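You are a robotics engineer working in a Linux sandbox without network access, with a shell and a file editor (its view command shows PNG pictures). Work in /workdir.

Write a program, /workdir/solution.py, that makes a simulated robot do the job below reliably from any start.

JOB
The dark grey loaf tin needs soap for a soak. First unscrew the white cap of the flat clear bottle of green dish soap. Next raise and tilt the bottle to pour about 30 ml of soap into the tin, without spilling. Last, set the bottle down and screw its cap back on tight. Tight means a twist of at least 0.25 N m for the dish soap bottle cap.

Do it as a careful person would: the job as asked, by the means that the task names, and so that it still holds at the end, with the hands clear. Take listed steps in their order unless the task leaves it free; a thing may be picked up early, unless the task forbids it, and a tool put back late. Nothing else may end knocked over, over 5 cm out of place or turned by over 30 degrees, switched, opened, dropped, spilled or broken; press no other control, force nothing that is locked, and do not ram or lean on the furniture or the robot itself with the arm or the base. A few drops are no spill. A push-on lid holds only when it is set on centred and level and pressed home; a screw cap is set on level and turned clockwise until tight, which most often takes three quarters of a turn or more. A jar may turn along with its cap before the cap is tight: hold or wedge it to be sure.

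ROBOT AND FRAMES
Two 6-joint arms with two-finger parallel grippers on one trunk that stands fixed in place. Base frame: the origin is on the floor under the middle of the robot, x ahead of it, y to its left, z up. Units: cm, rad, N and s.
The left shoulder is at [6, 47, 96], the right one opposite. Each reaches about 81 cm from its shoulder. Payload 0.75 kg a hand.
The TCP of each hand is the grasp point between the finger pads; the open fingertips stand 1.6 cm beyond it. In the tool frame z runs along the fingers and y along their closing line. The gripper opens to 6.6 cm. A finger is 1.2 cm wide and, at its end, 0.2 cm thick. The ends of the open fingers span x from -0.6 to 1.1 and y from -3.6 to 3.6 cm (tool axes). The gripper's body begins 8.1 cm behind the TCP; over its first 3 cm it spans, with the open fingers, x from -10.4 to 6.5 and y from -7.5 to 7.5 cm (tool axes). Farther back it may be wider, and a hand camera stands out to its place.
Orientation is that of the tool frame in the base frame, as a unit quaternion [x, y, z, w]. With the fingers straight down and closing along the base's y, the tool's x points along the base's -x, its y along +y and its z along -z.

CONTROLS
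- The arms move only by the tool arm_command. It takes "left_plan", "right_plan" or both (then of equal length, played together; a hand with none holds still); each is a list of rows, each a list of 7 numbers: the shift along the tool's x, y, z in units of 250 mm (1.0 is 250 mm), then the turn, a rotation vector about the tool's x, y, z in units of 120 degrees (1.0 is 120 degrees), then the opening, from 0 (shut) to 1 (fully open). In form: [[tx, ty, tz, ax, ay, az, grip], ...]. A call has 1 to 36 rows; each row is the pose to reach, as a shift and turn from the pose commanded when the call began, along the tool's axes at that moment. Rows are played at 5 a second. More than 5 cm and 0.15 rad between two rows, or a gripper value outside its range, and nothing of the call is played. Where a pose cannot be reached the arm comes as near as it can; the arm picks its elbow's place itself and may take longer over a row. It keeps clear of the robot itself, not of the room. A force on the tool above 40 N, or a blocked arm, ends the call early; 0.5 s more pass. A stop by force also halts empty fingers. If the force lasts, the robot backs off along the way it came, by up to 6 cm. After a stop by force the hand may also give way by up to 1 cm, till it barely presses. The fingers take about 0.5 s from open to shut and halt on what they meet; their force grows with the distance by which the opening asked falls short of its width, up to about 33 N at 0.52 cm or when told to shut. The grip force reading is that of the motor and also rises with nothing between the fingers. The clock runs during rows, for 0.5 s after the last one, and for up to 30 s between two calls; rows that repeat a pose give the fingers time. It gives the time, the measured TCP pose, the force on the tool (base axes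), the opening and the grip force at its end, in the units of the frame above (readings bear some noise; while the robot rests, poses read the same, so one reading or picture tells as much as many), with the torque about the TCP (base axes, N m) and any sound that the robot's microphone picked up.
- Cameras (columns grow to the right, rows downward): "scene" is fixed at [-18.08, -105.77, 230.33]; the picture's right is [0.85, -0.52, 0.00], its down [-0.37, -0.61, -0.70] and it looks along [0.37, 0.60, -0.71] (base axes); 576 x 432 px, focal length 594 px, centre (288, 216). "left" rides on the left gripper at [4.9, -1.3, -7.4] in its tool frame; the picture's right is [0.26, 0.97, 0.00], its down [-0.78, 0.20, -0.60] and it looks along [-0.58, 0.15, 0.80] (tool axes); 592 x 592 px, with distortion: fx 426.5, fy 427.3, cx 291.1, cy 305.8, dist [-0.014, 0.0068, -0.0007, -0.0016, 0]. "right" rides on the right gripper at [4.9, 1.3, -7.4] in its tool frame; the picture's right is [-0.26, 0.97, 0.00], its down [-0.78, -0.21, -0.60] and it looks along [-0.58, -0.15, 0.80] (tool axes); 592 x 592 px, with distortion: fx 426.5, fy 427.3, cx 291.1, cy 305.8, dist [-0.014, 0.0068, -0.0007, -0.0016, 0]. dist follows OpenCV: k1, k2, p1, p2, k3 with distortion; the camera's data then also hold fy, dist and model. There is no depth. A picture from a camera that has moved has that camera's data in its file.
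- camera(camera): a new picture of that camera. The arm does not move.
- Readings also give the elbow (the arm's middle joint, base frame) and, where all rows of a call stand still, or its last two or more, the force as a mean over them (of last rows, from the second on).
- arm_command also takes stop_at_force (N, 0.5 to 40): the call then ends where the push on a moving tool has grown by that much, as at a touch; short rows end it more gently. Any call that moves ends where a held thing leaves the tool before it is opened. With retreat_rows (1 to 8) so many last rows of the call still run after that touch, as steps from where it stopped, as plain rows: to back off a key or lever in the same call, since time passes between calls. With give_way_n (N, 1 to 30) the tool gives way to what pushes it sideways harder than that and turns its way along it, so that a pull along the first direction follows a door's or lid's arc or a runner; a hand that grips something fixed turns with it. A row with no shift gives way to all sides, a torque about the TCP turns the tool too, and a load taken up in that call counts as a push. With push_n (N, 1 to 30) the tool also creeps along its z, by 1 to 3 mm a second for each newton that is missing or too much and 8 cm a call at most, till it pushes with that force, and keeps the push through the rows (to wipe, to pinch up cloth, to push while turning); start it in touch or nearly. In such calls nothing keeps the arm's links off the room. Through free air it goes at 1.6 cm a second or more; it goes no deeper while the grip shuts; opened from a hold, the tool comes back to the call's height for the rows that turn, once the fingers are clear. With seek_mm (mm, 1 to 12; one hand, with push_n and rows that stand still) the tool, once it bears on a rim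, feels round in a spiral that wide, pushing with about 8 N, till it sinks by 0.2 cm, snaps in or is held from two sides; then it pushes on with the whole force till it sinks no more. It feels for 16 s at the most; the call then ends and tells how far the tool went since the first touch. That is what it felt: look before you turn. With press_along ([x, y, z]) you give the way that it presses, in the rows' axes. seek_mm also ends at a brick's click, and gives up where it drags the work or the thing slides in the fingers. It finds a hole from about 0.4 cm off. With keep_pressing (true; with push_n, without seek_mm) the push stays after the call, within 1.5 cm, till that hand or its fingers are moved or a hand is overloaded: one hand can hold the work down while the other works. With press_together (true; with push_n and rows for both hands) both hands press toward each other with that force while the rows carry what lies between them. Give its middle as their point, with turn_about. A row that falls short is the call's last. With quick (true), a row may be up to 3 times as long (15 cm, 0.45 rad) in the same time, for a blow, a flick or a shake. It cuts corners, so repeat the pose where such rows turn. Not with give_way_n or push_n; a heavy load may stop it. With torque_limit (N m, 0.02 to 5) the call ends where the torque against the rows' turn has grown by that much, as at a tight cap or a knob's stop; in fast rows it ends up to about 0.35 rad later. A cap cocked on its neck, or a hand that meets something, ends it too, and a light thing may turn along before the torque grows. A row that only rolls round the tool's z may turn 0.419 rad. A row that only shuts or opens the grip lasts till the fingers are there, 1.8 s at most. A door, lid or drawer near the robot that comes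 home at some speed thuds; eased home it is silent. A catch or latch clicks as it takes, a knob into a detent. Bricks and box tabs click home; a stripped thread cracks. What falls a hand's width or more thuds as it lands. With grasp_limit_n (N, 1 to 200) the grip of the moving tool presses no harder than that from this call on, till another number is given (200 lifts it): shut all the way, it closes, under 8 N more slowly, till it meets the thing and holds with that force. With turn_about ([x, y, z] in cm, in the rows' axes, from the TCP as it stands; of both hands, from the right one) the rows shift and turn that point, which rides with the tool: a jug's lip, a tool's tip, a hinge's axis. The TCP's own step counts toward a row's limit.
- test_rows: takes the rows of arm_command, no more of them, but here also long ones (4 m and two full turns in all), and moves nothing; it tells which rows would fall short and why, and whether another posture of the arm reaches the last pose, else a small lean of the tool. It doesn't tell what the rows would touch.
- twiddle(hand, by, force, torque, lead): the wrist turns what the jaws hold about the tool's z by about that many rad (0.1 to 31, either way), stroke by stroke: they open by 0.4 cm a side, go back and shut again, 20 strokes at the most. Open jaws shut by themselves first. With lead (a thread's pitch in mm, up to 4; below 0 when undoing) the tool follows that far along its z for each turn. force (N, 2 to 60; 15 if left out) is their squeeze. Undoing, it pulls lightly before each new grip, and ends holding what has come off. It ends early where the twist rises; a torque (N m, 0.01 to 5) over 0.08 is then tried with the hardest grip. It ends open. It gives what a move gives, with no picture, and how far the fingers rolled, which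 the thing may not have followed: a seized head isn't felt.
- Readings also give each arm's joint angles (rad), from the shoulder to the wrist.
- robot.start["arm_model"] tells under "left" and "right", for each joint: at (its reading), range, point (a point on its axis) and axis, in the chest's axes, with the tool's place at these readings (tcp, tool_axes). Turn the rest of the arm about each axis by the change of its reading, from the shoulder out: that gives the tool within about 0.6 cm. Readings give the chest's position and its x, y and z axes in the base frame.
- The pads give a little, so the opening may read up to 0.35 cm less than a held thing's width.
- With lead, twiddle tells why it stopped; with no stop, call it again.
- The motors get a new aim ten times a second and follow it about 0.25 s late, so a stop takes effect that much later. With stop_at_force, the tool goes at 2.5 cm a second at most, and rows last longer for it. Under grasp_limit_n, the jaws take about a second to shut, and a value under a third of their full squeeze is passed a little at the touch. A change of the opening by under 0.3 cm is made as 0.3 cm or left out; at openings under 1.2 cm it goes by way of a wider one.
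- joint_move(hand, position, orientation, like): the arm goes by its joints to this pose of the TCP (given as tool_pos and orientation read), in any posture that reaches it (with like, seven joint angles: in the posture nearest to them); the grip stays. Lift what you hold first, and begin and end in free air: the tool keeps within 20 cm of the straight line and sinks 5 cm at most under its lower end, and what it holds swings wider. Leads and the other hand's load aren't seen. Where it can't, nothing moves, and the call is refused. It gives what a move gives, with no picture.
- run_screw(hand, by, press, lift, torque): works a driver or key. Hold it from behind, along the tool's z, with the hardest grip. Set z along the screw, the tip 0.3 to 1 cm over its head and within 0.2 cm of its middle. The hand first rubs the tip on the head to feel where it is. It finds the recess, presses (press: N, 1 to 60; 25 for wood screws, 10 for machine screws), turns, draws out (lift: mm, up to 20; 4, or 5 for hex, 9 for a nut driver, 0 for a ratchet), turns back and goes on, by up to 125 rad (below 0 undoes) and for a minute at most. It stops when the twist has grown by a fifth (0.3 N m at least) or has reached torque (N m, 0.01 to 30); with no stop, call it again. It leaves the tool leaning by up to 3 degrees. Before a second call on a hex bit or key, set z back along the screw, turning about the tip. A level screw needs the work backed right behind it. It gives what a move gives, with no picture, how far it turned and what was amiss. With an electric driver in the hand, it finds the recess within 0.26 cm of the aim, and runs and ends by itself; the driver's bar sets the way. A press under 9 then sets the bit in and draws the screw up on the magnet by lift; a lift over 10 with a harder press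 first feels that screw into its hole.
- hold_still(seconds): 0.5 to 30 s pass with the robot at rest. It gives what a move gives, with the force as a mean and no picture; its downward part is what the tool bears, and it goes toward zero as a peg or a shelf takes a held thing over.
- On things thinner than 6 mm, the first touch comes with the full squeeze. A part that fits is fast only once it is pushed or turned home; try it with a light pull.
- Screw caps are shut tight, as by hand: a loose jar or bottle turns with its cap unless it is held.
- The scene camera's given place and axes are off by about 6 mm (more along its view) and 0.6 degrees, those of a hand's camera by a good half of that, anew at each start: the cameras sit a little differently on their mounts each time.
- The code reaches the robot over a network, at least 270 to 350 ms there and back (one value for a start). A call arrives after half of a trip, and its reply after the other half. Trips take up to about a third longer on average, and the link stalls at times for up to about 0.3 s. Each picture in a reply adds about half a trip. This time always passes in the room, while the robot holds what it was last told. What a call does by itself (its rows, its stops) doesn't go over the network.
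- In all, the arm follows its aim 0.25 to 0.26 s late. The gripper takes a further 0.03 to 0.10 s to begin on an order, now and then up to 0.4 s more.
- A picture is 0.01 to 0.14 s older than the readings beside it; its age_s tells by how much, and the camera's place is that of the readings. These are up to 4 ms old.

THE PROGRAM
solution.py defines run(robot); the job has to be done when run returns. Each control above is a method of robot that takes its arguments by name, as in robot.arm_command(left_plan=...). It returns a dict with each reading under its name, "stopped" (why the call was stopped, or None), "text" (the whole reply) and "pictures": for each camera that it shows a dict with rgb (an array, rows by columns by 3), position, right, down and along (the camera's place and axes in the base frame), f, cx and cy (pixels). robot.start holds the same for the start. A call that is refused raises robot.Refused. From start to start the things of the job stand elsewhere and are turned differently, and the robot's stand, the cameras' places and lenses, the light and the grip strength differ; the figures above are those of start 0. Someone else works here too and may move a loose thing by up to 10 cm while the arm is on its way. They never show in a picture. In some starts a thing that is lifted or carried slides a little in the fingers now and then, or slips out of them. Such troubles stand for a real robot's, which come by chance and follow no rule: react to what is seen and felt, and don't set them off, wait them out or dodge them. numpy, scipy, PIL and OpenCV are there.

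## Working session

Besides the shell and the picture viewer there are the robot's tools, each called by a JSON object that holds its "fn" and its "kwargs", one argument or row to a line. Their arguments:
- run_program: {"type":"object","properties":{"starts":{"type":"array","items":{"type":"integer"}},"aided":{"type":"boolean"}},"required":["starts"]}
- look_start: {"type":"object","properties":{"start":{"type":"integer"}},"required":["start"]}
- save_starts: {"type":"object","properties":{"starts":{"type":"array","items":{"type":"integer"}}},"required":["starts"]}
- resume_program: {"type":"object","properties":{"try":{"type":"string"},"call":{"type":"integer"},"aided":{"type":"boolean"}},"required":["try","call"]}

Start 0 reads:
time: 0.0
left_tool_pos: [30.05, 47.0, 115.77]
left_orientation: [-0.001, 1.0, 0.001, -0.004]
left_ft_force: [-0.1, -0.2, -1.0]
left_moment: [-0.02, 0.0, 0.03]
left_opening: 6.6
left_finger_force: 0.1
left_joint angles: [0.002, -0.337, 0.0, 1.587, -0.002, 1.901, 0.0]
left_elbow: [1.7, 46.99, 126.32]
right_tool_pos: [30.05, -46.97, 115.84]
right_orientation: [-0.002, 1.0, 0.0, -0.003]
right_ft_force: [0.2, 0.9, -0.5]
right_moment: [0.0, 0.02, -0.01]
right_opening: 6.6
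right_finger_force: 0.0
right_joint angles: [0.0, -0.337, 0.0, 1.583, 0.0, 1.901, -0.003]
right_elbow: [1.69, -46.99, 126.29]
chest position: [-0.01, 0.0, 95.99]
chest axes: [[1.0, 0.0, 0.0], [0.0, 1.0, 0.0], [0.0, 0.0, 1.0]]
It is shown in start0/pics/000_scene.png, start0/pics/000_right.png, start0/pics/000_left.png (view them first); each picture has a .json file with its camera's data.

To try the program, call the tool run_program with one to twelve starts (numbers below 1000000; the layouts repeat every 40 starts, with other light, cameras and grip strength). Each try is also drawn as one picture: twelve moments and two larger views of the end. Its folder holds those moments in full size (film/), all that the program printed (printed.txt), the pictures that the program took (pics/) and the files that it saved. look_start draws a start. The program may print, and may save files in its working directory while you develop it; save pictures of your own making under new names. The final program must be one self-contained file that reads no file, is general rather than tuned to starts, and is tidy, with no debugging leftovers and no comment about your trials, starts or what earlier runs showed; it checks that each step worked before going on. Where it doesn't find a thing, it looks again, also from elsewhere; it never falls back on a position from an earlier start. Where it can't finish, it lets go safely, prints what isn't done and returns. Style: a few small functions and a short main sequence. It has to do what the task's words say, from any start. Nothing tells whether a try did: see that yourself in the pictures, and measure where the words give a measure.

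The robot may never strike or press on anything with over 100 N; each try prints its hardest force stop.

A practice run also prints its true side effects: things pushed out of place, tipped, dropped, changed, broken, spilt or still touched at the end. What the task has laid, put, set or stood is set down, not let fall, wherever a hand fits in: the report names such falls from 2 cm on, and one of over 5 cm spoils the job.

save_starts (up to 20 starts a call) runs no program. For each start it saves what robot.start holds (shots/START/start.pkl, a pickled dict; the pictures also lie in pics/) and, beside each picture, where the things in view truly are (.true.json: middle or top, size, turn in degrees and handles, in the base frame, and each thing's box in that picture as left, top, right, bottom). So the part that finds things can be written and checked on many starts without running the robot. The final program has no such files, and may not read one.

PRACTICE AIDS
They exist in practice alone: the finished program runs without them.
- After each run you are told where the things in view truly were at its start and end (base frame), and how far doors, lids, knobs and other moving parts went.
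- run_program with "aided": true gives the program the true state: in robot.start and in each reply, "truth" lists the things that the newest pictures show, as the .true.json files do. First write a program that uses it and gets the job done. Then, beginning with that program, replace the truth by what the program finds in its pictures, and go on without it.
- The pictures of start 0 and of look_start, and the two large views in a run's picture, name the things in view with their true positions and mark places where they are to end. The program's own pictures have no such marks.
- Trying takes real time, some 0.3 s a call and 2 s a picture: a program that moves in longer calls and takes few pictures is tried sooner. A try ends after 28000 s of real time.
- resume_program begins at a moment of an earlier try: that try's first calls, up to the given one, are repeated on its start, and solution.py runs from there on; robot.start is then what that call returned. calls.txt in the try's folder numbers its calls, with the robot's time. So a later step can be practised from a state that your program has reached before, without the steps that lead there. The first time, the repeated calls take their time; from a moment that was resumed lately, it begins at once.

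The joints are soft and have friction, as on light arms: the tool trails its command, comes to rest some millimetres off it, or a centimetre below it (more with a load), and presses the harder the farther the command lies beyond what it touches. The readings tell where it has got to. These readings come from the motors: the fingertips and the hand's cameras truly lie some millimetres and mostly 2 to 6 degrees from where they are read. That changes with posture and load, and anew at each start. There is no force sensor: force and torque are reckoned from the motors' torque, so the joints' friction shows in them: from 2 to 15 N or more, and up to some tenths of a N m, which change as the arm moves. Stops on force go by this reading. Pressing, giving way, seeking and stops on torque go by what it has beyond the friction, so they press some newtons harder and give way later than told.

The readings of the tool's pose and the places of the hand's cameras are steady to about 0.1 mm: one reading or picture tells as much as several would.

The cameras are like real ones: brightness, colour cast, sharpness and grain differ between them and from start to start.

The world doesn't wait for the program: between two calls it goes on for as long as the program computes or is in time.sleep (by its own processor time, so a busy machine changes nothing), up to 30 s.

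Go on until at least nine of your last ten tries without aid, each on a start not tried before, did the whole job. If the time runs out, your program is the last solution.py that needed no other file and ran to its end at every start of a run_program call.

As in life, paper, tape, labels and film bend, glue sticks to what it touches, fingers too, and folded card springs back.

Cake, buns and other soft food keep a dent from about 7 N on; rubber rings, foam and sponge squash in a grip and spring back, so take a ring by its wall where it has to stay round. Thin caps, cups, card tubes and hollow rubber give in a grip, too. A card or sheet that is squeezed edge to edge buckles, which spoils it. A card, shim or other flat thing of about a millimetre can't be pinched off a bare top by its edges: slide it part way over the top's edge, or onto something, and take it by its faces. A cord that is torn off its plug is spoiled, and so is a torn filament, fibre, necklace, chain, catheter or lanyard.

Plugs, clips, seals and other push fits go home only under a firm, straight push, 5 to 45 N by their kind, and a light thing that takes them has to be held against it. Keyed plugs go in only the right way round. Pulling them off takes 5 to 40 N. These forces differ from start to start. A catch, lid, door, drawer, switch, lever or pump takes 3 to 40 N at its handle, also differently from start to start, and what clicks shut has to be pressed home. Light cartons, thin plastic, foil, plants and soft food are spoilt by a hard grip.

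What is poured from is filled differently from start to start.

```bash
cd /workdir; ls -laR . | head -50; cat start0/pics/*.json; nproc; python3 -V; python3 -c "import cv2, scipy, numpy; print(cv2.__version__, scipy.__version__, numpy.__version__)"; pip list 2>/dev/null
```

```text
.:
total 16
drwxr-xr-x  4 agent agent 4096 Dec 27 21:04 .
drwxr-xr-x 22 root  root  4096 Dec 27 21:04 ..
drwxr-xr-x  2 agent agent 4096 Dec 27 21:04 pics
drwxr-xr-x  3 agent agent 4096 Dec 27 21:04 start0

./pics:
total 8
drwxr-xr-x 2 agent agent 4096 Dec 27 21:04 .
drwxr-xr-x 4 agent agent 4096 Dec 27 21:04 ..

./start0:
total 12
drwxr-xr-x 3 agent agent 4096 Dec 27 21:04 .
drwxr-xr-x 4 agent agent 4096 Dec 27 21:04 ..
drwxr-xr-x 2 agent agent 4096 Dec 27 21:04 pics

./start0/pics:
total 1352
drwxr-xr-x 2 agent agent   4096 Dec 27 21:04 .
drwxr-xr-x 3 agent agent   4096 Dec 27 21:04 ..
-rw-r--r-- 1 agent agent    273 Jan  1  1970 000_left.json
-rw-r--r-- 1 agent agent 459446 Jan  1  1970 000_left.png
-rw-r--r-- 1 agent agent    278 Jan  1  1970 000_right.json
-rw-r--r-- 1 agent agent 412617 Jan  1  1970 000_right.png
-rw-r--r-- 1 agent agent    199 Jan  1  1970 000_scene.json
-rw-r--r-- 1 agent agent 484424 Jan  1  1970 000_scene.png
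{"position": [25.23, 45.65, 123.16], "right": [-0.257, 0.9664, 0.0037], "down": [0.7795, 0.2051, 0.5919], "along": [0.5712, 0.1551, -0.806], "f": 426.5, "cx": 291.1, "cy": 305.8, "fy": 427.3, "dist": [-0.014, 0.0068, -0.0007, -0.0016, 0], "model": "radial", "age_s": 0.095}{"position": [25.24, -45.77, 123.29], "right": [0.2529, 0.9675, -0.0001], "down": [0.7793, -0.2036, 0.5927], "along": [0.5733, -0.1499, -0.8055], "f": 426.5, "cx": 291.1, "cy": 305.8, "fy": 427.3, "dist": [-0.014, 0.0068, -0.0007, -0.0016, 0], "model": "radial", "age_s": 0.095}{"position": [-18.08, -105.77, 230.33], "right": [0.8535, -0.5212, 0.0], "down": [-0.3698, -0.6055, -0.7047], "along": [0.3673, 0.6014, -0.7095], "f": 593.5, "cx": 288.0, "cy": 216.0, "age_s": 0.068}2
Python 3.13.15
4.12.0 1.16.1 2.3.5
```

View /workdir/start0/pics/000_scene.png

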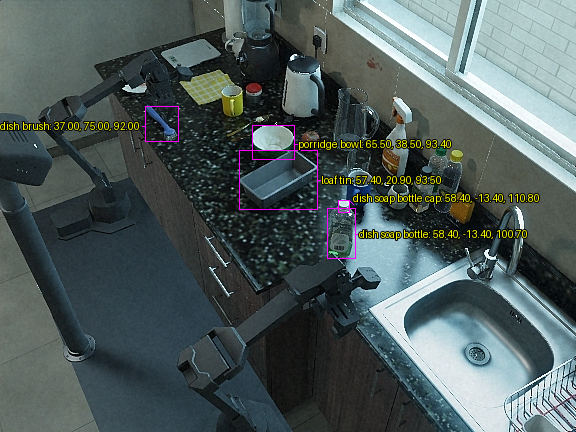

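View /workdir/start0/pics/000_left.png

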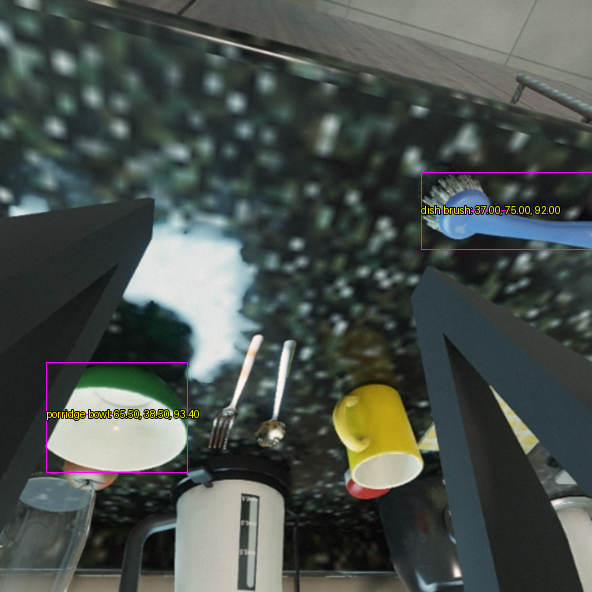

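View /workdir/start0/pics/000_right.png

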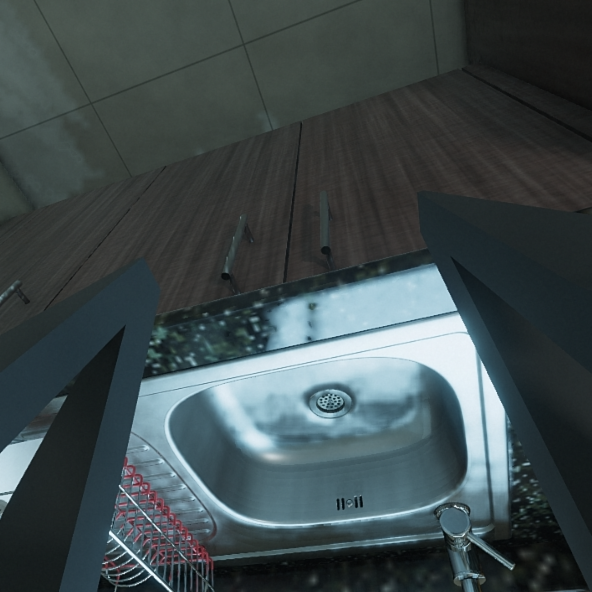

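{"fn": "save_starts", "kwargs": {
  "starts": [0,1,2,3,4,5,6,7,8,9,10,11,12,13,14,15,16,17,18,19]
}}

```text
shots/0: start.pkl, pics/000_scene.true.json, pics/000_right.true.json, pics/000_left.true.json
shots/1: start.pkl, pics/000_scene.true.json, pics/000_right.true.json, pics/000_left.true.json
shots/2: start.pkl, pics/000_scene.true.json, pics/000_right.true.json, pics/000_left.true.json
shots/3: start.pkl, pics/000_scene.true.json, pics/000_right.true.json, pics/000_left.true.json
shots/4: start.pkl, pics/000_scene.true.json, pics/000_right.true.json, pics/000_left.true.json
shots/5: start.pkl, pics/000_scene.true.json, pics/000_right.true.json, pics/000_left.true.json
shots/6: start.pkl, pics/000_scene.true.json, pics/000_right.true.json, pics/000_left.true.json
shots/7: start.pkl, pics/000_scene.true.json, pics/000_right.true.json, pics/000_left.true.json
shots/8: start.pkl, pics/000_scene.true.json, pics/000_right.true.json, pics/000_left.true.json
shots/9: start.pkl, pics/000_scene.true.json, pics/000_right.true.json, pics/000_left.true.json
shots/10: start.pkl, pics/000_scene.true.json, pics/000_right.true.json, pics/000_left.true.json
shots/11: start.pkl, pics/000_scene.true.json, pics/000_right.true.json, pics/000_left.true.json
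shots/12: start.pkl, pics/000_scene.true.json, pics/000_right.true.json, pics/000_left.true.json
shots/13: start.pkl, pics/000_scene.true.json, pics/000_right.true.json, pics/000_left.true.json
shots/14: start.pkl, pics/000_scene.true.json, pics/000_right.true.json, pics/000_left.true.json
shots/15: start.pkl, pics/000_scene.true.json, pics/000_right.true.json, pics/000_left.true.json
shots/16: start.pkl, pics/000_scene.true.json, pics/000_right.true.json, pics/000_left.true.json
shots/17: start.pkl, pics/000_scene.true.json, pics/000_right.true.json, pics/000_left.true.json
shots/18: start.pkl, pics/000_scene.true.json, pics/000_right.true.json, pics/000_left.true.json
shots/19: start.pkl, pics/000_scene.true.json, pics/000_right.true.json, pics/000_left.true.json
```

```bash
cd /workdir; ls shots/0 shots/0/pics; cat shots/0/pics/*.true.json; python3 -c "
import pickle
s=pickle.load(open('shots/0/start.pkl','rb'))
for k,v in s.items():
    if k=='pictures':
        for c,p in v.items(): print(c,{a:(b if a!='rgb' else b.shape) for a,b in p.items()})
    else: print(k,repr(v))
"
```

```text
shots/0:
pics
start.pkl

shots/0/pics:
000_left.json
000_left.png
000_left.true.json
000_right.json
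000_right.png
000_right.true.json
000_scene.json
000_scene.png
000_scene.true.json
{"time_s": 0.0, "things": [{"name": "dish soap bottle", "centre": [58.4, -13.4, 100.7], "size": [7.9, 4.5, 21.4], "yaw": 140.0, "tilt": 0, "foot_top_z": [90.0, 111.3]}, {"name": "loaf tin", "centre": [57.4, 20.9, 93.5], "size": [25.0, 13.0, 7.0], "yaw": 9.0, "tilt": 0, "foot_top_z": [90.0, 97.0]}, {"name": "dish brush", "centre": [37.0, 75.0, 92.0], "size": [25.0, 5.0, 3.9], "yaw": -90.0, "tilt": 0, "foot_top_z": [90.0, 93.9], "handles": [[36.9, 81.5, 91.3]], "box": [421, 172, 597, 249]}, {"name": "porridge bowl", "centre": [65.5, 38.5, 93.4], "size": [15.0, 14.8, 6.8], "yaw": -90.0, "tilt": 0, "foot_top_z": [90.0, 96.8], "box": [46, 362, 187, 472]}, {"name": "dish soap bottle cap", "centre": [58.4, -13.4, 110.8], "size": [3.0, 3.0, 1.8], "yaw": 140.0, "tilt": 0, "foot_top_z": [109.9, 111.7]}]}{"time_s": 0.0, "things": [{"name": "dish soap bottle", "centre": [58.4, -13.4, 100.7], "size": [7.9, 4.5, 21.4], "yaw": 140.0, "tilt": 0, "foot_top_z": [90.0, 111.3]}, {"name": "loaf tin", "centre": [57.4, 20.9, 93.5], "size": [25.0, 13.0, 7.0], "yaw": 9.0, "tilt": 0, "foot_top_z": [90.0, 97.0]}, {"name": "dish brush", "centre": [37.0, 75.0, 92.0], "size": [25.0, 5.0, 3.9], "yaw": -90.0, "tilt": 0, "foot_top_z": [90.0, 93.9], "handles": [[36.9, 81.5, 91.3]]}, {"name": "porridge bowl", "centre": [65.5, 38.5, 93.4], "size": [15.0, 14.8, 6.8], "yaw": -90.0, "tilt": 0, "foot_top_z": [90.0, 96.8]}, {"name": "dish soap bottle cap", "centre": [58.4, -13.4, 110.8], "size": [3.0, 3.0, 1.8], "yaw": 140.0, "tilt": 0, "foot_top_z": [109.9, 111.7]}]}{"time_s": 0.0, "things": [{"name": "dish soap bottle", "centre": [58.4, -13.4, 100.7], "size": [7.9, 4.5, 21.4], "yaw": 140.0, "tilt": 0, "foot_top_z": [90.0, 111.3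], "box": [327, 208, 355, 258]}, {"name": "loaf tin", "centre": [57.4, 20.9, 93.5], "size": [25.0, 13.0, 7.0], "yaw": 9.0, "tilt": 0, "foot_top_z": [90.0, 97.0], "box": [239, 150, 317, 209]}, {"name": "dish brush", "centre": [37.0, 75.0, 92.0], "size": [25.0, 5.0, 3.9], "yaw": -90.0, "tilt": 0, "foot_top_z": [90.0, 93.9], "handles": [[36.9, 81.5, 91.3]], "box": [145, 106, 178, 141]}, {"name": "porridge bowl", "centre": [65.5, 38.5, 93.4], "size": [15.0, 14.8, 6.8], "yaw": -90.0, "tilt": 0, "foot_top_z": [90.0, 96.8], "box": [252, 125, 294, 159]}, {"name": "dish soap bottle cap", "centre": [58.4, -13.4, 110.8], "size": [3.0, 3.0, 1.8], "yaw": 140.0, "tilt": 0, "foot_top_z": [109.9, 111.7], "box": [338, 200, 349, 212]}]}stopped None
text 'time: 0.0\nleft_tool_pos: [30.05, 47.0, 115.77]\nleft_orientation: [-0.001, 1.0, 0.001, -0.004]\nleft_ft_force: [-0.1, -0.2, -1.0]\nleft_moment: [-0.02, 0.0, 0.03]\nleft_opening: 6.6\nleft_finger_force: 0.1\nleft_joint angles: [0.002, -0.337, 0.0, 1.587, -0.002, 1.901, 0.0]\nleft_elbow: [1.7, 46.99, 126.32]\nright_tool_pos: [30.05, -46.97, 115.84]\nright_orientation: [-0.002, 1.0, 0.0, -0.003]\nright_ft_force: [0.2, 0.9, -0.5]\nright_moment: [0.0, 0.02, -0.01]\nright_opening: 6.6\nright_finger_force: 0.0\nright_joint angles: [0.0, -0.337, 0.0, 1.583, 0.0, 1.901, -0.003]\nright_elbow: [1.69, -46.99, 126.29]\nchest position: [-0.01, 0.0, 95.99]\nchest axes: [[1.0, 0.0, 0.0], [0.0, 1.0, 0.0], [0.0, 0.0, 1.0]]'
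time 0.0
left_tool_pos [30.05, 47.0, 115.77]
left_orientation [-0.001, 1.0, 0.001, -0.004]
left_ft_force [-0.1, -0.2, -1.0]
left_moment [-0.02, 0.0, 0.03]
left_opening 6.6
left_finger_force 0.1
left_joint angles [0.002, -0.337, 0.0, 1.587, -0.002, 1.901, 0.0]
left_elbow [1.7, 46.99, 126.32]
right_tool_pos [30.05, -46.97, 115.84]
right_orientation [-0.002, 1.0, 0.0, -0.003]
right_ft_force [0.2, 0.9, -0.5]
right_moment [0.0, 0.02, -0.01]
right_opening 6.6
right_finger_force 0.0
right_joint angles [0.0, -0.337, 0.0, 1.583, 0.0, 1.901, -0.003]
right_elbow [1.69, -46.99, 126.29]
chest position [-0.01, 0.0, 95.99]
chest axes [[1.0, 0.0, 0.0], [0.0, 1.0, 0.0], [0.0, 0.0, 1.0]]
scene {'position': array([ -18.08, -105.77,  230.33]), 'right': array([ 0.8535, -0.5212,  0.    ]), 'down': array([-0.3698, -0.6055, -0.7047]), 'along': array([ 0.3673,  0.6014, -0.7095]), 'f': 593.5, 'cx': 288.0, 'cy': 216.0, 'age_s': 0.068, 'rgb': (432, 576, 3)}
right {'position': array([ 25.24, -45.77, 123.29]), 'right': array([ 2.529e-01,  9.675e-01, -1.000e-04]), 'down': array([ 0.7793, -0.2036,  0.5927]), 'along': array([ 0.5733, -0.1499, -0.8055]), 'f': 426.5, 'cx': 291.1, 'cy': 305.8, 'fy': 427.3, 'dist': array([-0.014 ,  0.0068, -0.0007, -0.0016,  0.    ]), 'model': 'radial', 'age_s': 0.095, 'rgb': (592, 592, 3)}
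left {'position': array([ 25.23,  45.65, 123.16]), 'right': array([-0.257 ,  0.9664,  0.0037]), 'down': array([0.7795, 0.2051, 0.5919]), 'along': array([ 0.5712,  0.1551, -0.806 ]), 'f': 426.5, 'cx': 291.1, 'cy': 305.8, 'fy': 427.3, 'dist': array([-0.014 ,  0.0068, -0.0007, -0.0016,  0.    ]), 'model': 'radial', 'age_s': 0.095, 'rgb': (592, 592, 3)}
arm_model {'left': {'at': [0.00122, -0.33615, 0.0, 1.58598, -0.00209, 1.89979, 0.0007], 'range': [[-3.05433, 3.05433], [-1.81514, 1.22173], [0.0, 0.0], [0.03491, 3.10669], [-3.05433, 3.05433], [-1.8326, 2.19911], [-3.05433, 3.05433]], 'point': [[6.0, 47.0, -4.8], [6.0, 47.0, 0.0], [6.0, 47.0, 0.0], [1.73, 47.0, 30.29], [20.7, 46.98, 36.6], [30.19, 46.97, 39.75], [30.11, 46.99, 29.28]], 'axis': [[0.0, 0.0, -1.0], [0.0011, 1.0, 0.0], [0.0, 0.0, 0.0], [0.0011, 1.0, 0.0], [-0.9489, 0.0011, -0.3155], [0.0005, 1.0, 0.0019], [0.008, -0.0019, 1.0]], 'slides': [False, False, False, False, False, False, False], 'tcp': [30.04, 47.01, 19.78], 'tool_axes': [[-1.0, -0.001, 0.0072], [-0.001, 1.0, 0.0019], [-0.0073, 0.0019, -1.0]]}, 'right': {'at': [0.00035, -0.33615, 0.0, 1.58354, 0.00087, 1.90031, -0.00367], 'range': [[-3.05433, 3.05433], [-1.81514, 1.22173], [0.0, 0.0], [0.03491, 3.10669], [-3.05433, 3.05433], [-1.8326, 2.19911], [-3.05433, 3.05433]], 'point': [[6.0, -47.0, -4.81], [6.0, -47.0, 0.0], [6.0, -47.0, 0.0], [1.73, -47.0, 30.29], [20.69, -46.99, 36.64], [30.17, -46.99, 39.82], [30.11, -46.98, 29.35]], 'axis': [[0.0, 0.0, 1.0], [-0.0004, 1.0, 0.0], [0.0, 0.0, 0.0], [-0.0004, 1.0, 0.0], [0.9482, 0.0004, 0.3178], [-0.0007, 1.0, 0.0008], [-0.0062, 0.0008, -1.0]], 'slides': [False, False, False, False, False, False, False], 'tcp': [30.06, -46.97, 19.85], 'tool_axes': [[-1.0, -0.0034, 0.0054], [-0.0034, 1.0, 0.0008], [-0.0054, 0.0008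, -1.0]]}}
```

{"fn": "save_starts", "kwargs": {
  "starts": [20,21,22,23,24,25,26,27,28,29,30,31,32,33,34,35,36,37,38,39]
}}

```text
shots/20: start.pkl, pics/000_scene.true.json, pics/000_right.true.json, pics/000_left.true.json
shots/21: start.pkl, pics/000_scene.true.json, pics/000_right.true.json, pics/000_left.true.json
shots/22: start.pkl, pics/000_scene.true.json, pics/000_right.true.json, pics/000_left.true.json
shots/23: start.pkl, pics/000_scene.true.json, pics/000_right.true.json, pics/000_left.true.json
shots/24: start.pkl, pics/000_scene.true.json, pics/000_right.true.json, pics/000_left.true.json
shots/25: start.pkl, pics/000_scene.true.json, pics/000_right.true.json, pics/000_left.true.json
shots/26: start.pkl, pics/000_scene.true.json, pics/000_right.true.json, pics/000_left.true.json
shots/27: start.pkl, pics/000_scene.true.json, pics/000_right.true.json, pics/000_left.true.json
shots/28: start.pkl, pics/000_scene.true.json, pics/000_right.true.json, pics/000_left.true.json
shots/29: start.pkl, pics/000_scene.true.json, pics/000_right.true.json, pics/000_left.true.json
shots/30: start.pkl, pics/000_scene.true.json, pics/000_right.true.json, pics/000_left.true.json
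shots/31: start.pkl, pics/000_scene.true.json, pics/000_right.true.json, pics/000_left.true.json
shots/32: start.pkl, pics/000_scene.true.json, pics/000_right.true.json, pics/000_left.true.json
shots/33: start.pkl, pics/000_scene.true.json, pics/000_right.true.json, pics/000_left.true.json
shots/34: start.pkl, pics/000_scene.true.json, pics/000_right.true.json, pics/000_left.true.json
shots/35: start.pkl, pics/000_scene.true.json, pics/000_right.true.json, pics/000_left.true.json
shots/36: start.pkl, pics/000_scene.true.json, pics/000_right.true.json, pics/000_left.true.json
shots/37: start.pkl, pics/000_scene.true.json, pics/000_right.true.json, pics/000_left.true.json
shots/38: start.pkl, pics/000_scene.true.json, pics/000_right.true.json, pics/000_left.true.json
shots/39: start.pkl, pics/000_scene.true.json, pics/000_right.true.json, pics/000_left.true.json
```

```bash
cd /workdir; cat > tab.py <<'E'
import json,pickle,glob,sys
for i in sorted(int(x.split('/')[-1]) for x in glob.glob('shots/*')):
    t={x['name']:x for x in json.load(open(f'shots/{i}/pics/000_scene.true.json'))['things']}
    s=pickle.load(open(f'shots/{i}/start.pkl','rb'))
    b=t['dish soap bottle'];c=t['dish soap bottle cap'];l=t['loaf tin']
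    print(i,'B',b['centre'][:2],b['size'],b['yaw'],b['foot_top_z'],'C',c['size'],c['foot_top_z'],'T',l['centre'][:2],l['size'],l['yaw'],[ (k,v['centre'][:2]) for k,v in t.items() if k not in('dish soap bottle','dish soap bottle cap','loaf tin')],s['scene' if 0 else 'pictures']['scene']['position'],s['left_tool_pos'],s['chest position'])
E
python3 tab.py
```

```text
0 B [58.4, -13.4] [7.9, 4.5, 21.4] 140.0 [90.0, 111.3] C [3.0, 3.0, 1.8] [109.9, 111.7] T [57.4, 20.9] [25.0, 13.0, 7.0] 9.0 [('dish brush', [37.0, 75.0]), ('porridge bowl', [65.5, 38.5])] [ -18.08 -105.77  230.33] [30.05, 47.0, 115.77] [-0.01, 0.0, 95.99]
1 B [48.3, -7.8] [7.9, 4.5, 21.4] 42.0 [90.0, 111.3] C [3.0, 3.0, 1.8] [109.9, 111.7] T [53.1, 14.1] [25.0, 13.0, 7.0] -82.0 [('porridge bowl', [60.5, 43.5]), ('dish brush', [32.0, 80.0]), ('used fork', [60.0, 56.0]), ('greasy spoon', [60.0, 61.0]), ('mug of coffee', [59.0, 71.5])] [ 89.95 -63.65 163.18] [30.06, 46.94, 115.79] [0.01, -0.01, 96.0]
2 B [58.8, -12.9] [7.9, 4.5, 21.4] -6.0 [90.0, 111.3] C [3.0, 3.0, 1.8] [109.9, 111.7] T [52.0, 17.0] [25.0, 13.0, 7.0] -90.0 [('dish brush', [32.0, 75.0]), ('porridge bowl', [60.5, 38.5]), ('used fork', [60.0, 51.0]), ('mug of coffee', [59.0, 66.5]), ('greasy spoon', [60.0, 56.0])] [ 31.43  68.82 177.07] [30.04, 47.0, 115.84] [0.01, -0.01, 95.99]Traceback (most recent call last):
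  File "/workdir/tab.py", line 5, in <module>
    b=t['dish soap bottle'];c=t['dish soap bottle cap'];l=t['loaf tin']
                              ~^^^^^^^^^^^^^^^^^^^^^^^^
KeyError: 'dish soap bottle cap'
```

```bash
cd /workdir; cat > tab.py <<'E'
import json,pickle,glob,sys
def truth(i):
    t={}
    for c in ('left','right','scene'):
        t.update({x['name']:x for x in json.load(open(f'shots/{i}/pics/000_{c}.true.json'))['things']})
    return t
if __name__=='__main__':
  for i in sorted(int(x.split('/')[-1]) for x in glob.glob('shots/*')):
    t=truth(i)
    s=pickle.load(open(f'shots/{i}/start.pkl','rb'))
    b=t.get('dish soap bottle',{});c=t.get('dish soap bottle cap',{});l=t.get('loaf tin',{})
    print(i,'B',b.get('centre'),b.get('size'),b.get('yaw'),'C',c.get('foot_top_z'),'T',l.get('centre'),l.get('size'),l.get('yaw'),t.get('porridge bowl',{}).get('centre'),s['pictures']['scene']['position'],s['pictures']['scene']['f'])
E
python3 tab.py
python3 - <<'E'
from PIL import Image
for k in range(4):
    W=Image.new('RGB',(576*3,432*4))
    for j in range(10):
        W.paste(Image.open(f'/workdir/shots/{k*10+j}/pics/000_scene.png'),((j%3)*576,(j//3)*432))
    W.save(f'/tmp/m{k}.png')
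E
```

```text
0 B [58.4, -13.4, 100.7] [7.9, 4.5, 21.4] 140.0 C [109.9, 111.7] T [57.4, 20.9, 93.5] [25.0, 13.0, 7.0] 9.0 [65.5, 38.5, 93.4] [ -18.08 -105.77  230.33] 593.5
1 B [48.3, -7.8, 100.7] [7.9, 4.5, 21.4] 42.0 C [109.9, 111.7] T [53.1, 14.1, 93.5] [25.0, 13.0, 7.0] -82.0 [60.5, 43.5, 93.4] [ 89.95 -63.65 163.18] 593.5
2 B [58.8, -12.9, 100.7] [7.9, 4.5, 21.4] -6.0 C [109.9, 111.7] T [52.0, 17.0, 93.5] [25.0, 13.0, 7.0] -90.0 [60.5, 38.5, 93.4] [ 31.43  68.82 177.07] 593.5
3 B [67.7, -16.9, 100.7] [7.9, 4.5, 21.4] 115.0 C None T [58.3, 18.2, 93.5] [25.0, 13.0, 7.0] -7.0 [65.5, 38.5, 93.4] [  3.07 -53.19 178.86] 443.7
4 B [68.7, -18.0, 100.7] [7.9, 4.5, 21.4] -29.0 C None T [53.1, 8.1, 93.5] [25.0, 13.0, 7.0] -80.0 [60.5, 33.5, 93.4] [ 48.85  80.64 166.62] 502.3
5 B [59.4, -22.9, 100.7] [7.9, 4.5, 21.4] -58.0 C [109.9, 111.7] T [52.6, 16.6, 93.5] [25.0, 13.0, 7.0] -173.0 [60.5, 33.5, 93.4] [  15.04 -107.34  180.55] 593.5
6 B [62.4, -10.0, 100.7] [7.9, 4.5, 21.4] 102.0 C None T [53.7, 11.9, 93.5] [25.0, 13.0, 7.0] 79.0 [60.5, 43.5, 93.4] [-28.07 -77.12 186.49] 593.5
7 B [53.5, -7.5, 100.7] [7.9, 4.5, 21.4] -102.0 C None T [50.7, 16.9, 93.5] [25.0, 13.0, 7.0] 106.0 [60.5, 43.5, 93.4] [-12.98  65.55 150.47] 592.4
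8 B [46.6, -11.1, 100.7] [7.9, 4.5, 21.4] 17.0 C [109.9, 111.7] T [53.4, 16.1, 93.5] [25.0, 13.0, 7.0] 94.0 [60.5, 38.5, 93.4] [ 42.9   73.94 170.83] 524.3
9 B [51.4, -2.8, 100.7] [7.9, 4.5, 21.4] 35.0 C None T [52.0, 27.0, 93.5] [25.0, 13.0, 7.0] -90.0 [60.5, 48.5, 93.4] [ -1.28  52.4  178.56] 494.9
10 B [60.2, -20.9, 100.7] [7.9, 4.5, 21.4] -99.0 C [109.9, 111.7] T [57.6, 16.0, 93.5] [25.0, 13.0, 7.0] 179.0 [60.5, 33.5, 93.4] [-58.07 -68.02 204.09] 593.5
11 B [57.8, -19.7, 100.7] [7.9, 4.5, 21.4] 66.0 C [109.9, 111.7] T [57.0, 19.5, 93.5] [25.0, 13.0, 7.0] 166.0 [60.5, 38.5, 93.4] [  5.    63.98 169.78] 431.7
12 B [55.4, -12.0, 100.7] [7.9, 4.5, 21.4] -22.0 C [109.9, 111.7] T [52.7, 21.6, 93.5] [25.0, 13.0, 7.0] 174.0 [60.5, 38.5, 93.4] [  33.37 -106.09  188.01] 593.5
13 B [66.8, -20.9, 100.7] [7.9, 4.5, 21.4] 102.0 C [109.9, 111.7] T [59.4, 13.3, 93.5] [25.0, 13.0, 7.0] 173.0 [60.5, 33.5, 93.4] [-56.06 -69.14 205.35] 593.5
14 B [53.7, -13.3, 100.7] [7.9, 4.5, 21.4] -65.0 C [109.9, 111.7] T [51.3, 12.3, 93.5] [25.0, 13.0, 7.0] -77.0 [60.5, 38.5, 93.4] [-13.61 -57.61 160.97] 583.4
15 B [60.2, -24.0, 100.7] [7.9, 4.5, 21.4] 162.0 C [109.9, 111.7] T [53.3, 14.9, 93.5] [25.0, 13.0, 7.0] -177.0 [60.5, 33.5, 93.4] [ 22.38 -78.47 161.13] 593.5
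16 B [69.1, -11.8, 100.7] [7.9, 4.5, 21.4] -27.0 C None T [62.3, 14.7, 93.5] [25.0, 13.0, 7.0] 73.0 None [ 11.05 -70.23 166.17] 471.9
17 B [55.1, -4.9, 100.7] [7.9, 4.5, 21.4] -15.0 C None T [67.1, 22.0, 93.5] [25.0, 13.0, 7.0] -3.0 None [ 24.81 -78.98 164.44] 593.5
18 B [55.1, -20.2, 100.7] [7.9, 4.5, 21.4] 110.0 C None T [52.1, 14.4, 93.5] [25.0, 13.0, 7.0] 15.0 [60.5, 33.5, 93.4] [-34.19 -90.34 159.72] 593.5
19 B [67.4, -11.6, 100.7] [7.9, 4.5, 21.4] -53.0 C None T [56.1, 20.5, 93.5] [25.0, 13.0, 7.0] -170.0 [65.5, 38.5, 93.4] [  8.59 -58.17 178.14] 426.5
20 B [59.6, -16.5, 100.7] [7.9, 4.5, 21.4] 158.0 C [109.9, 111.7] T [55.0, 22.2, 93.5] [25.0, 13.0, 7.0] -177.0 [60.5, 38.5, 93.4] [ 84.91  54.98 183.71] 578.6
21 B [57.3, -4.9, 100.7] [7.9, 4.5, 21.4] 105.0 C None T [53.0, 24.3, 93.5] [25.0, 13.0, 7.0] 86.0 [60.5, 48.5, 93.4] [-12.51   1.1  150.04] 233.0
22 B [56.8, -7.8, 100.7] [7.9, 4.5, 21.4] -51.0 C None T [52.7, 16.1, 93.5] [25.0, 13.0, 7.0] -83.0 [60.5, 48.5, 93.4] [-21.22 -82.59 188.63] 593.5
23 B [62.0, -16.0, 100.7] [7.9, 4.5, 21.4] 63.0 C [109.9, 111.7] T [52.0, 12.0, 93.5] [25.0, 13.0, 7.0] -90.0 [60.5, 33.5, 93.4] [  4.84  62.87 171.63] 430.7
24 B [57.6, -14.1, 100.7] [7.9, 4.5, 21.4] 131.0 C [109.9, 111.7] T [50.2, 12.9, 93.5] [25.0, 13.0, 7.0] 2.0 [60.5, 33.5, 93.4] [ -3.42 -53.76 175.07] 503.7
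25 B [49.4, -4.8, 100.7] [7.9, 4.5, 21.4] -12.0 C None T [54.3, 20.1, 93.5] [25.0, 13.0, 7.0] 86.0 [60.5, 43.5, 93.4] [ 85.62  59.64 172.5 ] 558.6
26 B [47.7, -5.6, 100.7] [7.9, 4.5, 21.4] 177.0 C None T [51.5, 20.3, 93.5] [25.0, 13.0, 7.0] -94.0 [60.5, 43.5, 93.4] [ 52.82 -79.07 162.08] 559.7
27 B [53.3, -6.1, 100.7] [7.9, 4.5, 21.4] -120.0 C None T [52.0, 20.0, 93.5] [25.0, 13.0, 7.0] -68.0 [60.5, 43.5, 93.4] [ 77.16 -82.84 144.62] 593.5
28 B [52.8, -11.5, 100.7] [7.9, 4.5, 21.4] -143.0 C [109.9, 111.7] T [54.2, 14.1, 93.5] [25.0, 13.0, 7.0] -10.0 [60.5, 33.5, 93.4] [ 89.62 -81.9  137.82] 590.2
29 B [68.1, -18.2, 100.7] [7.9, 4.5, 21.4] 54.0 C None T [55.2, 6.8, 93.5] [25.0, 13.0, 7.0] 93.0 [60.5, 33.5, 93.4] [ 47.14  84.31 160.64] 593.5
30 B [63.2, -6.4, 100.7] [7.9, 4.5, 21.4] -43.0 C None T [52.2, 26.8, 93.5] [25.0, 13.0, 7.0] -175.0 [60.5, 43.5, 93.4] [  1.05 -60.16 171.43] 445.6
31 B [56.3, -23.2, 100.7] [7.9, 4.5, 21.4] -172.0 C [109.9, 111.7] T [50.5, 10.0, 93.5] [25.0, 13.0, 7.0] 115.0 [60.5, 33.5, 93.4] [ 53.97  95.89 200.72] 593.5
32 B [56.4, -8.0, 100.7] [7.9, 4.5, 21.4] -39.0 C None T [53.4, 24.5, 93.5] [25.0, 13.0, 7.0] 9.0 [60.5, 43.5, 93.4] [ 12.77 -64.16 175.12] 417.9
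33 B [55.7, -6.0, 100.7] [7.9, 4.5, 21.4] -117.0 C None T [55.3, 19.1, 93.5] [25.0, 13.0, 7.0] 87.0 [60.5, 43.5, 93.4] [ 24.73  89.93 132.55] 593.5
34 B [54.9, -0.8, 100.7] [7.9, 4.5, 21.4] 46.0 C None T [52.8, 24.6, 93.5] [25.0, 13.0, 7.0] -164.0 [60.5, 43.5, 93.4] [ 84.51 -79.79 149.17] 590.5
35 B [56.1, -10.4, 100.7] [7.9, 4.5, 21.4] -106.0 C None T [55.0, 18.5, 93.5] [25.0, 13.0, 7.0] 95.0 [60.5, 43.5, 93.4] [ -2.1   60.97 167.98] 479.8
36 B [66.7, -22.2, 100.7] [7.9, 4.5, 21.4] -91.0 C [109.9, 111.7] T [57.0, 17.0, 93.5] [25.0, 13.0, 7.0] 0.0 [60.5, 33.5, 93.4] [ -47.18 -131.87  162.4 ] 593.5
37 B [57.9, -1.5, 100.7] [7.9, 4.5, 21.4] -76.0 C None T [52.0, 23.3, 93.5] [25.0, 13.0, 7.0] 169.0 [60.5, 43.5, 93.4] [ -3.64 -78.7  129.69] 593.5
38 B [54.2, 3.9, 100.7] [7.9, 4.5, 21.4] 88.0 C [109.9, 111.7] T [51.3, 24.8, 93.5] [25.0, 13.0, 7.0] 71.0 None [ 61.69 -55.71 187.73] 593.5
39 B [56.1, -20.4, 100.7] [7.9, 4.5, 21.4] 165.0 C [109.9, 111.7] T [52.0, -0.6, 93.5] [25.0, 13.0, 7.0] 89.0 [60.5, 23.5, 93.4] [ 46.45  82.22 162.29] 593.5
```

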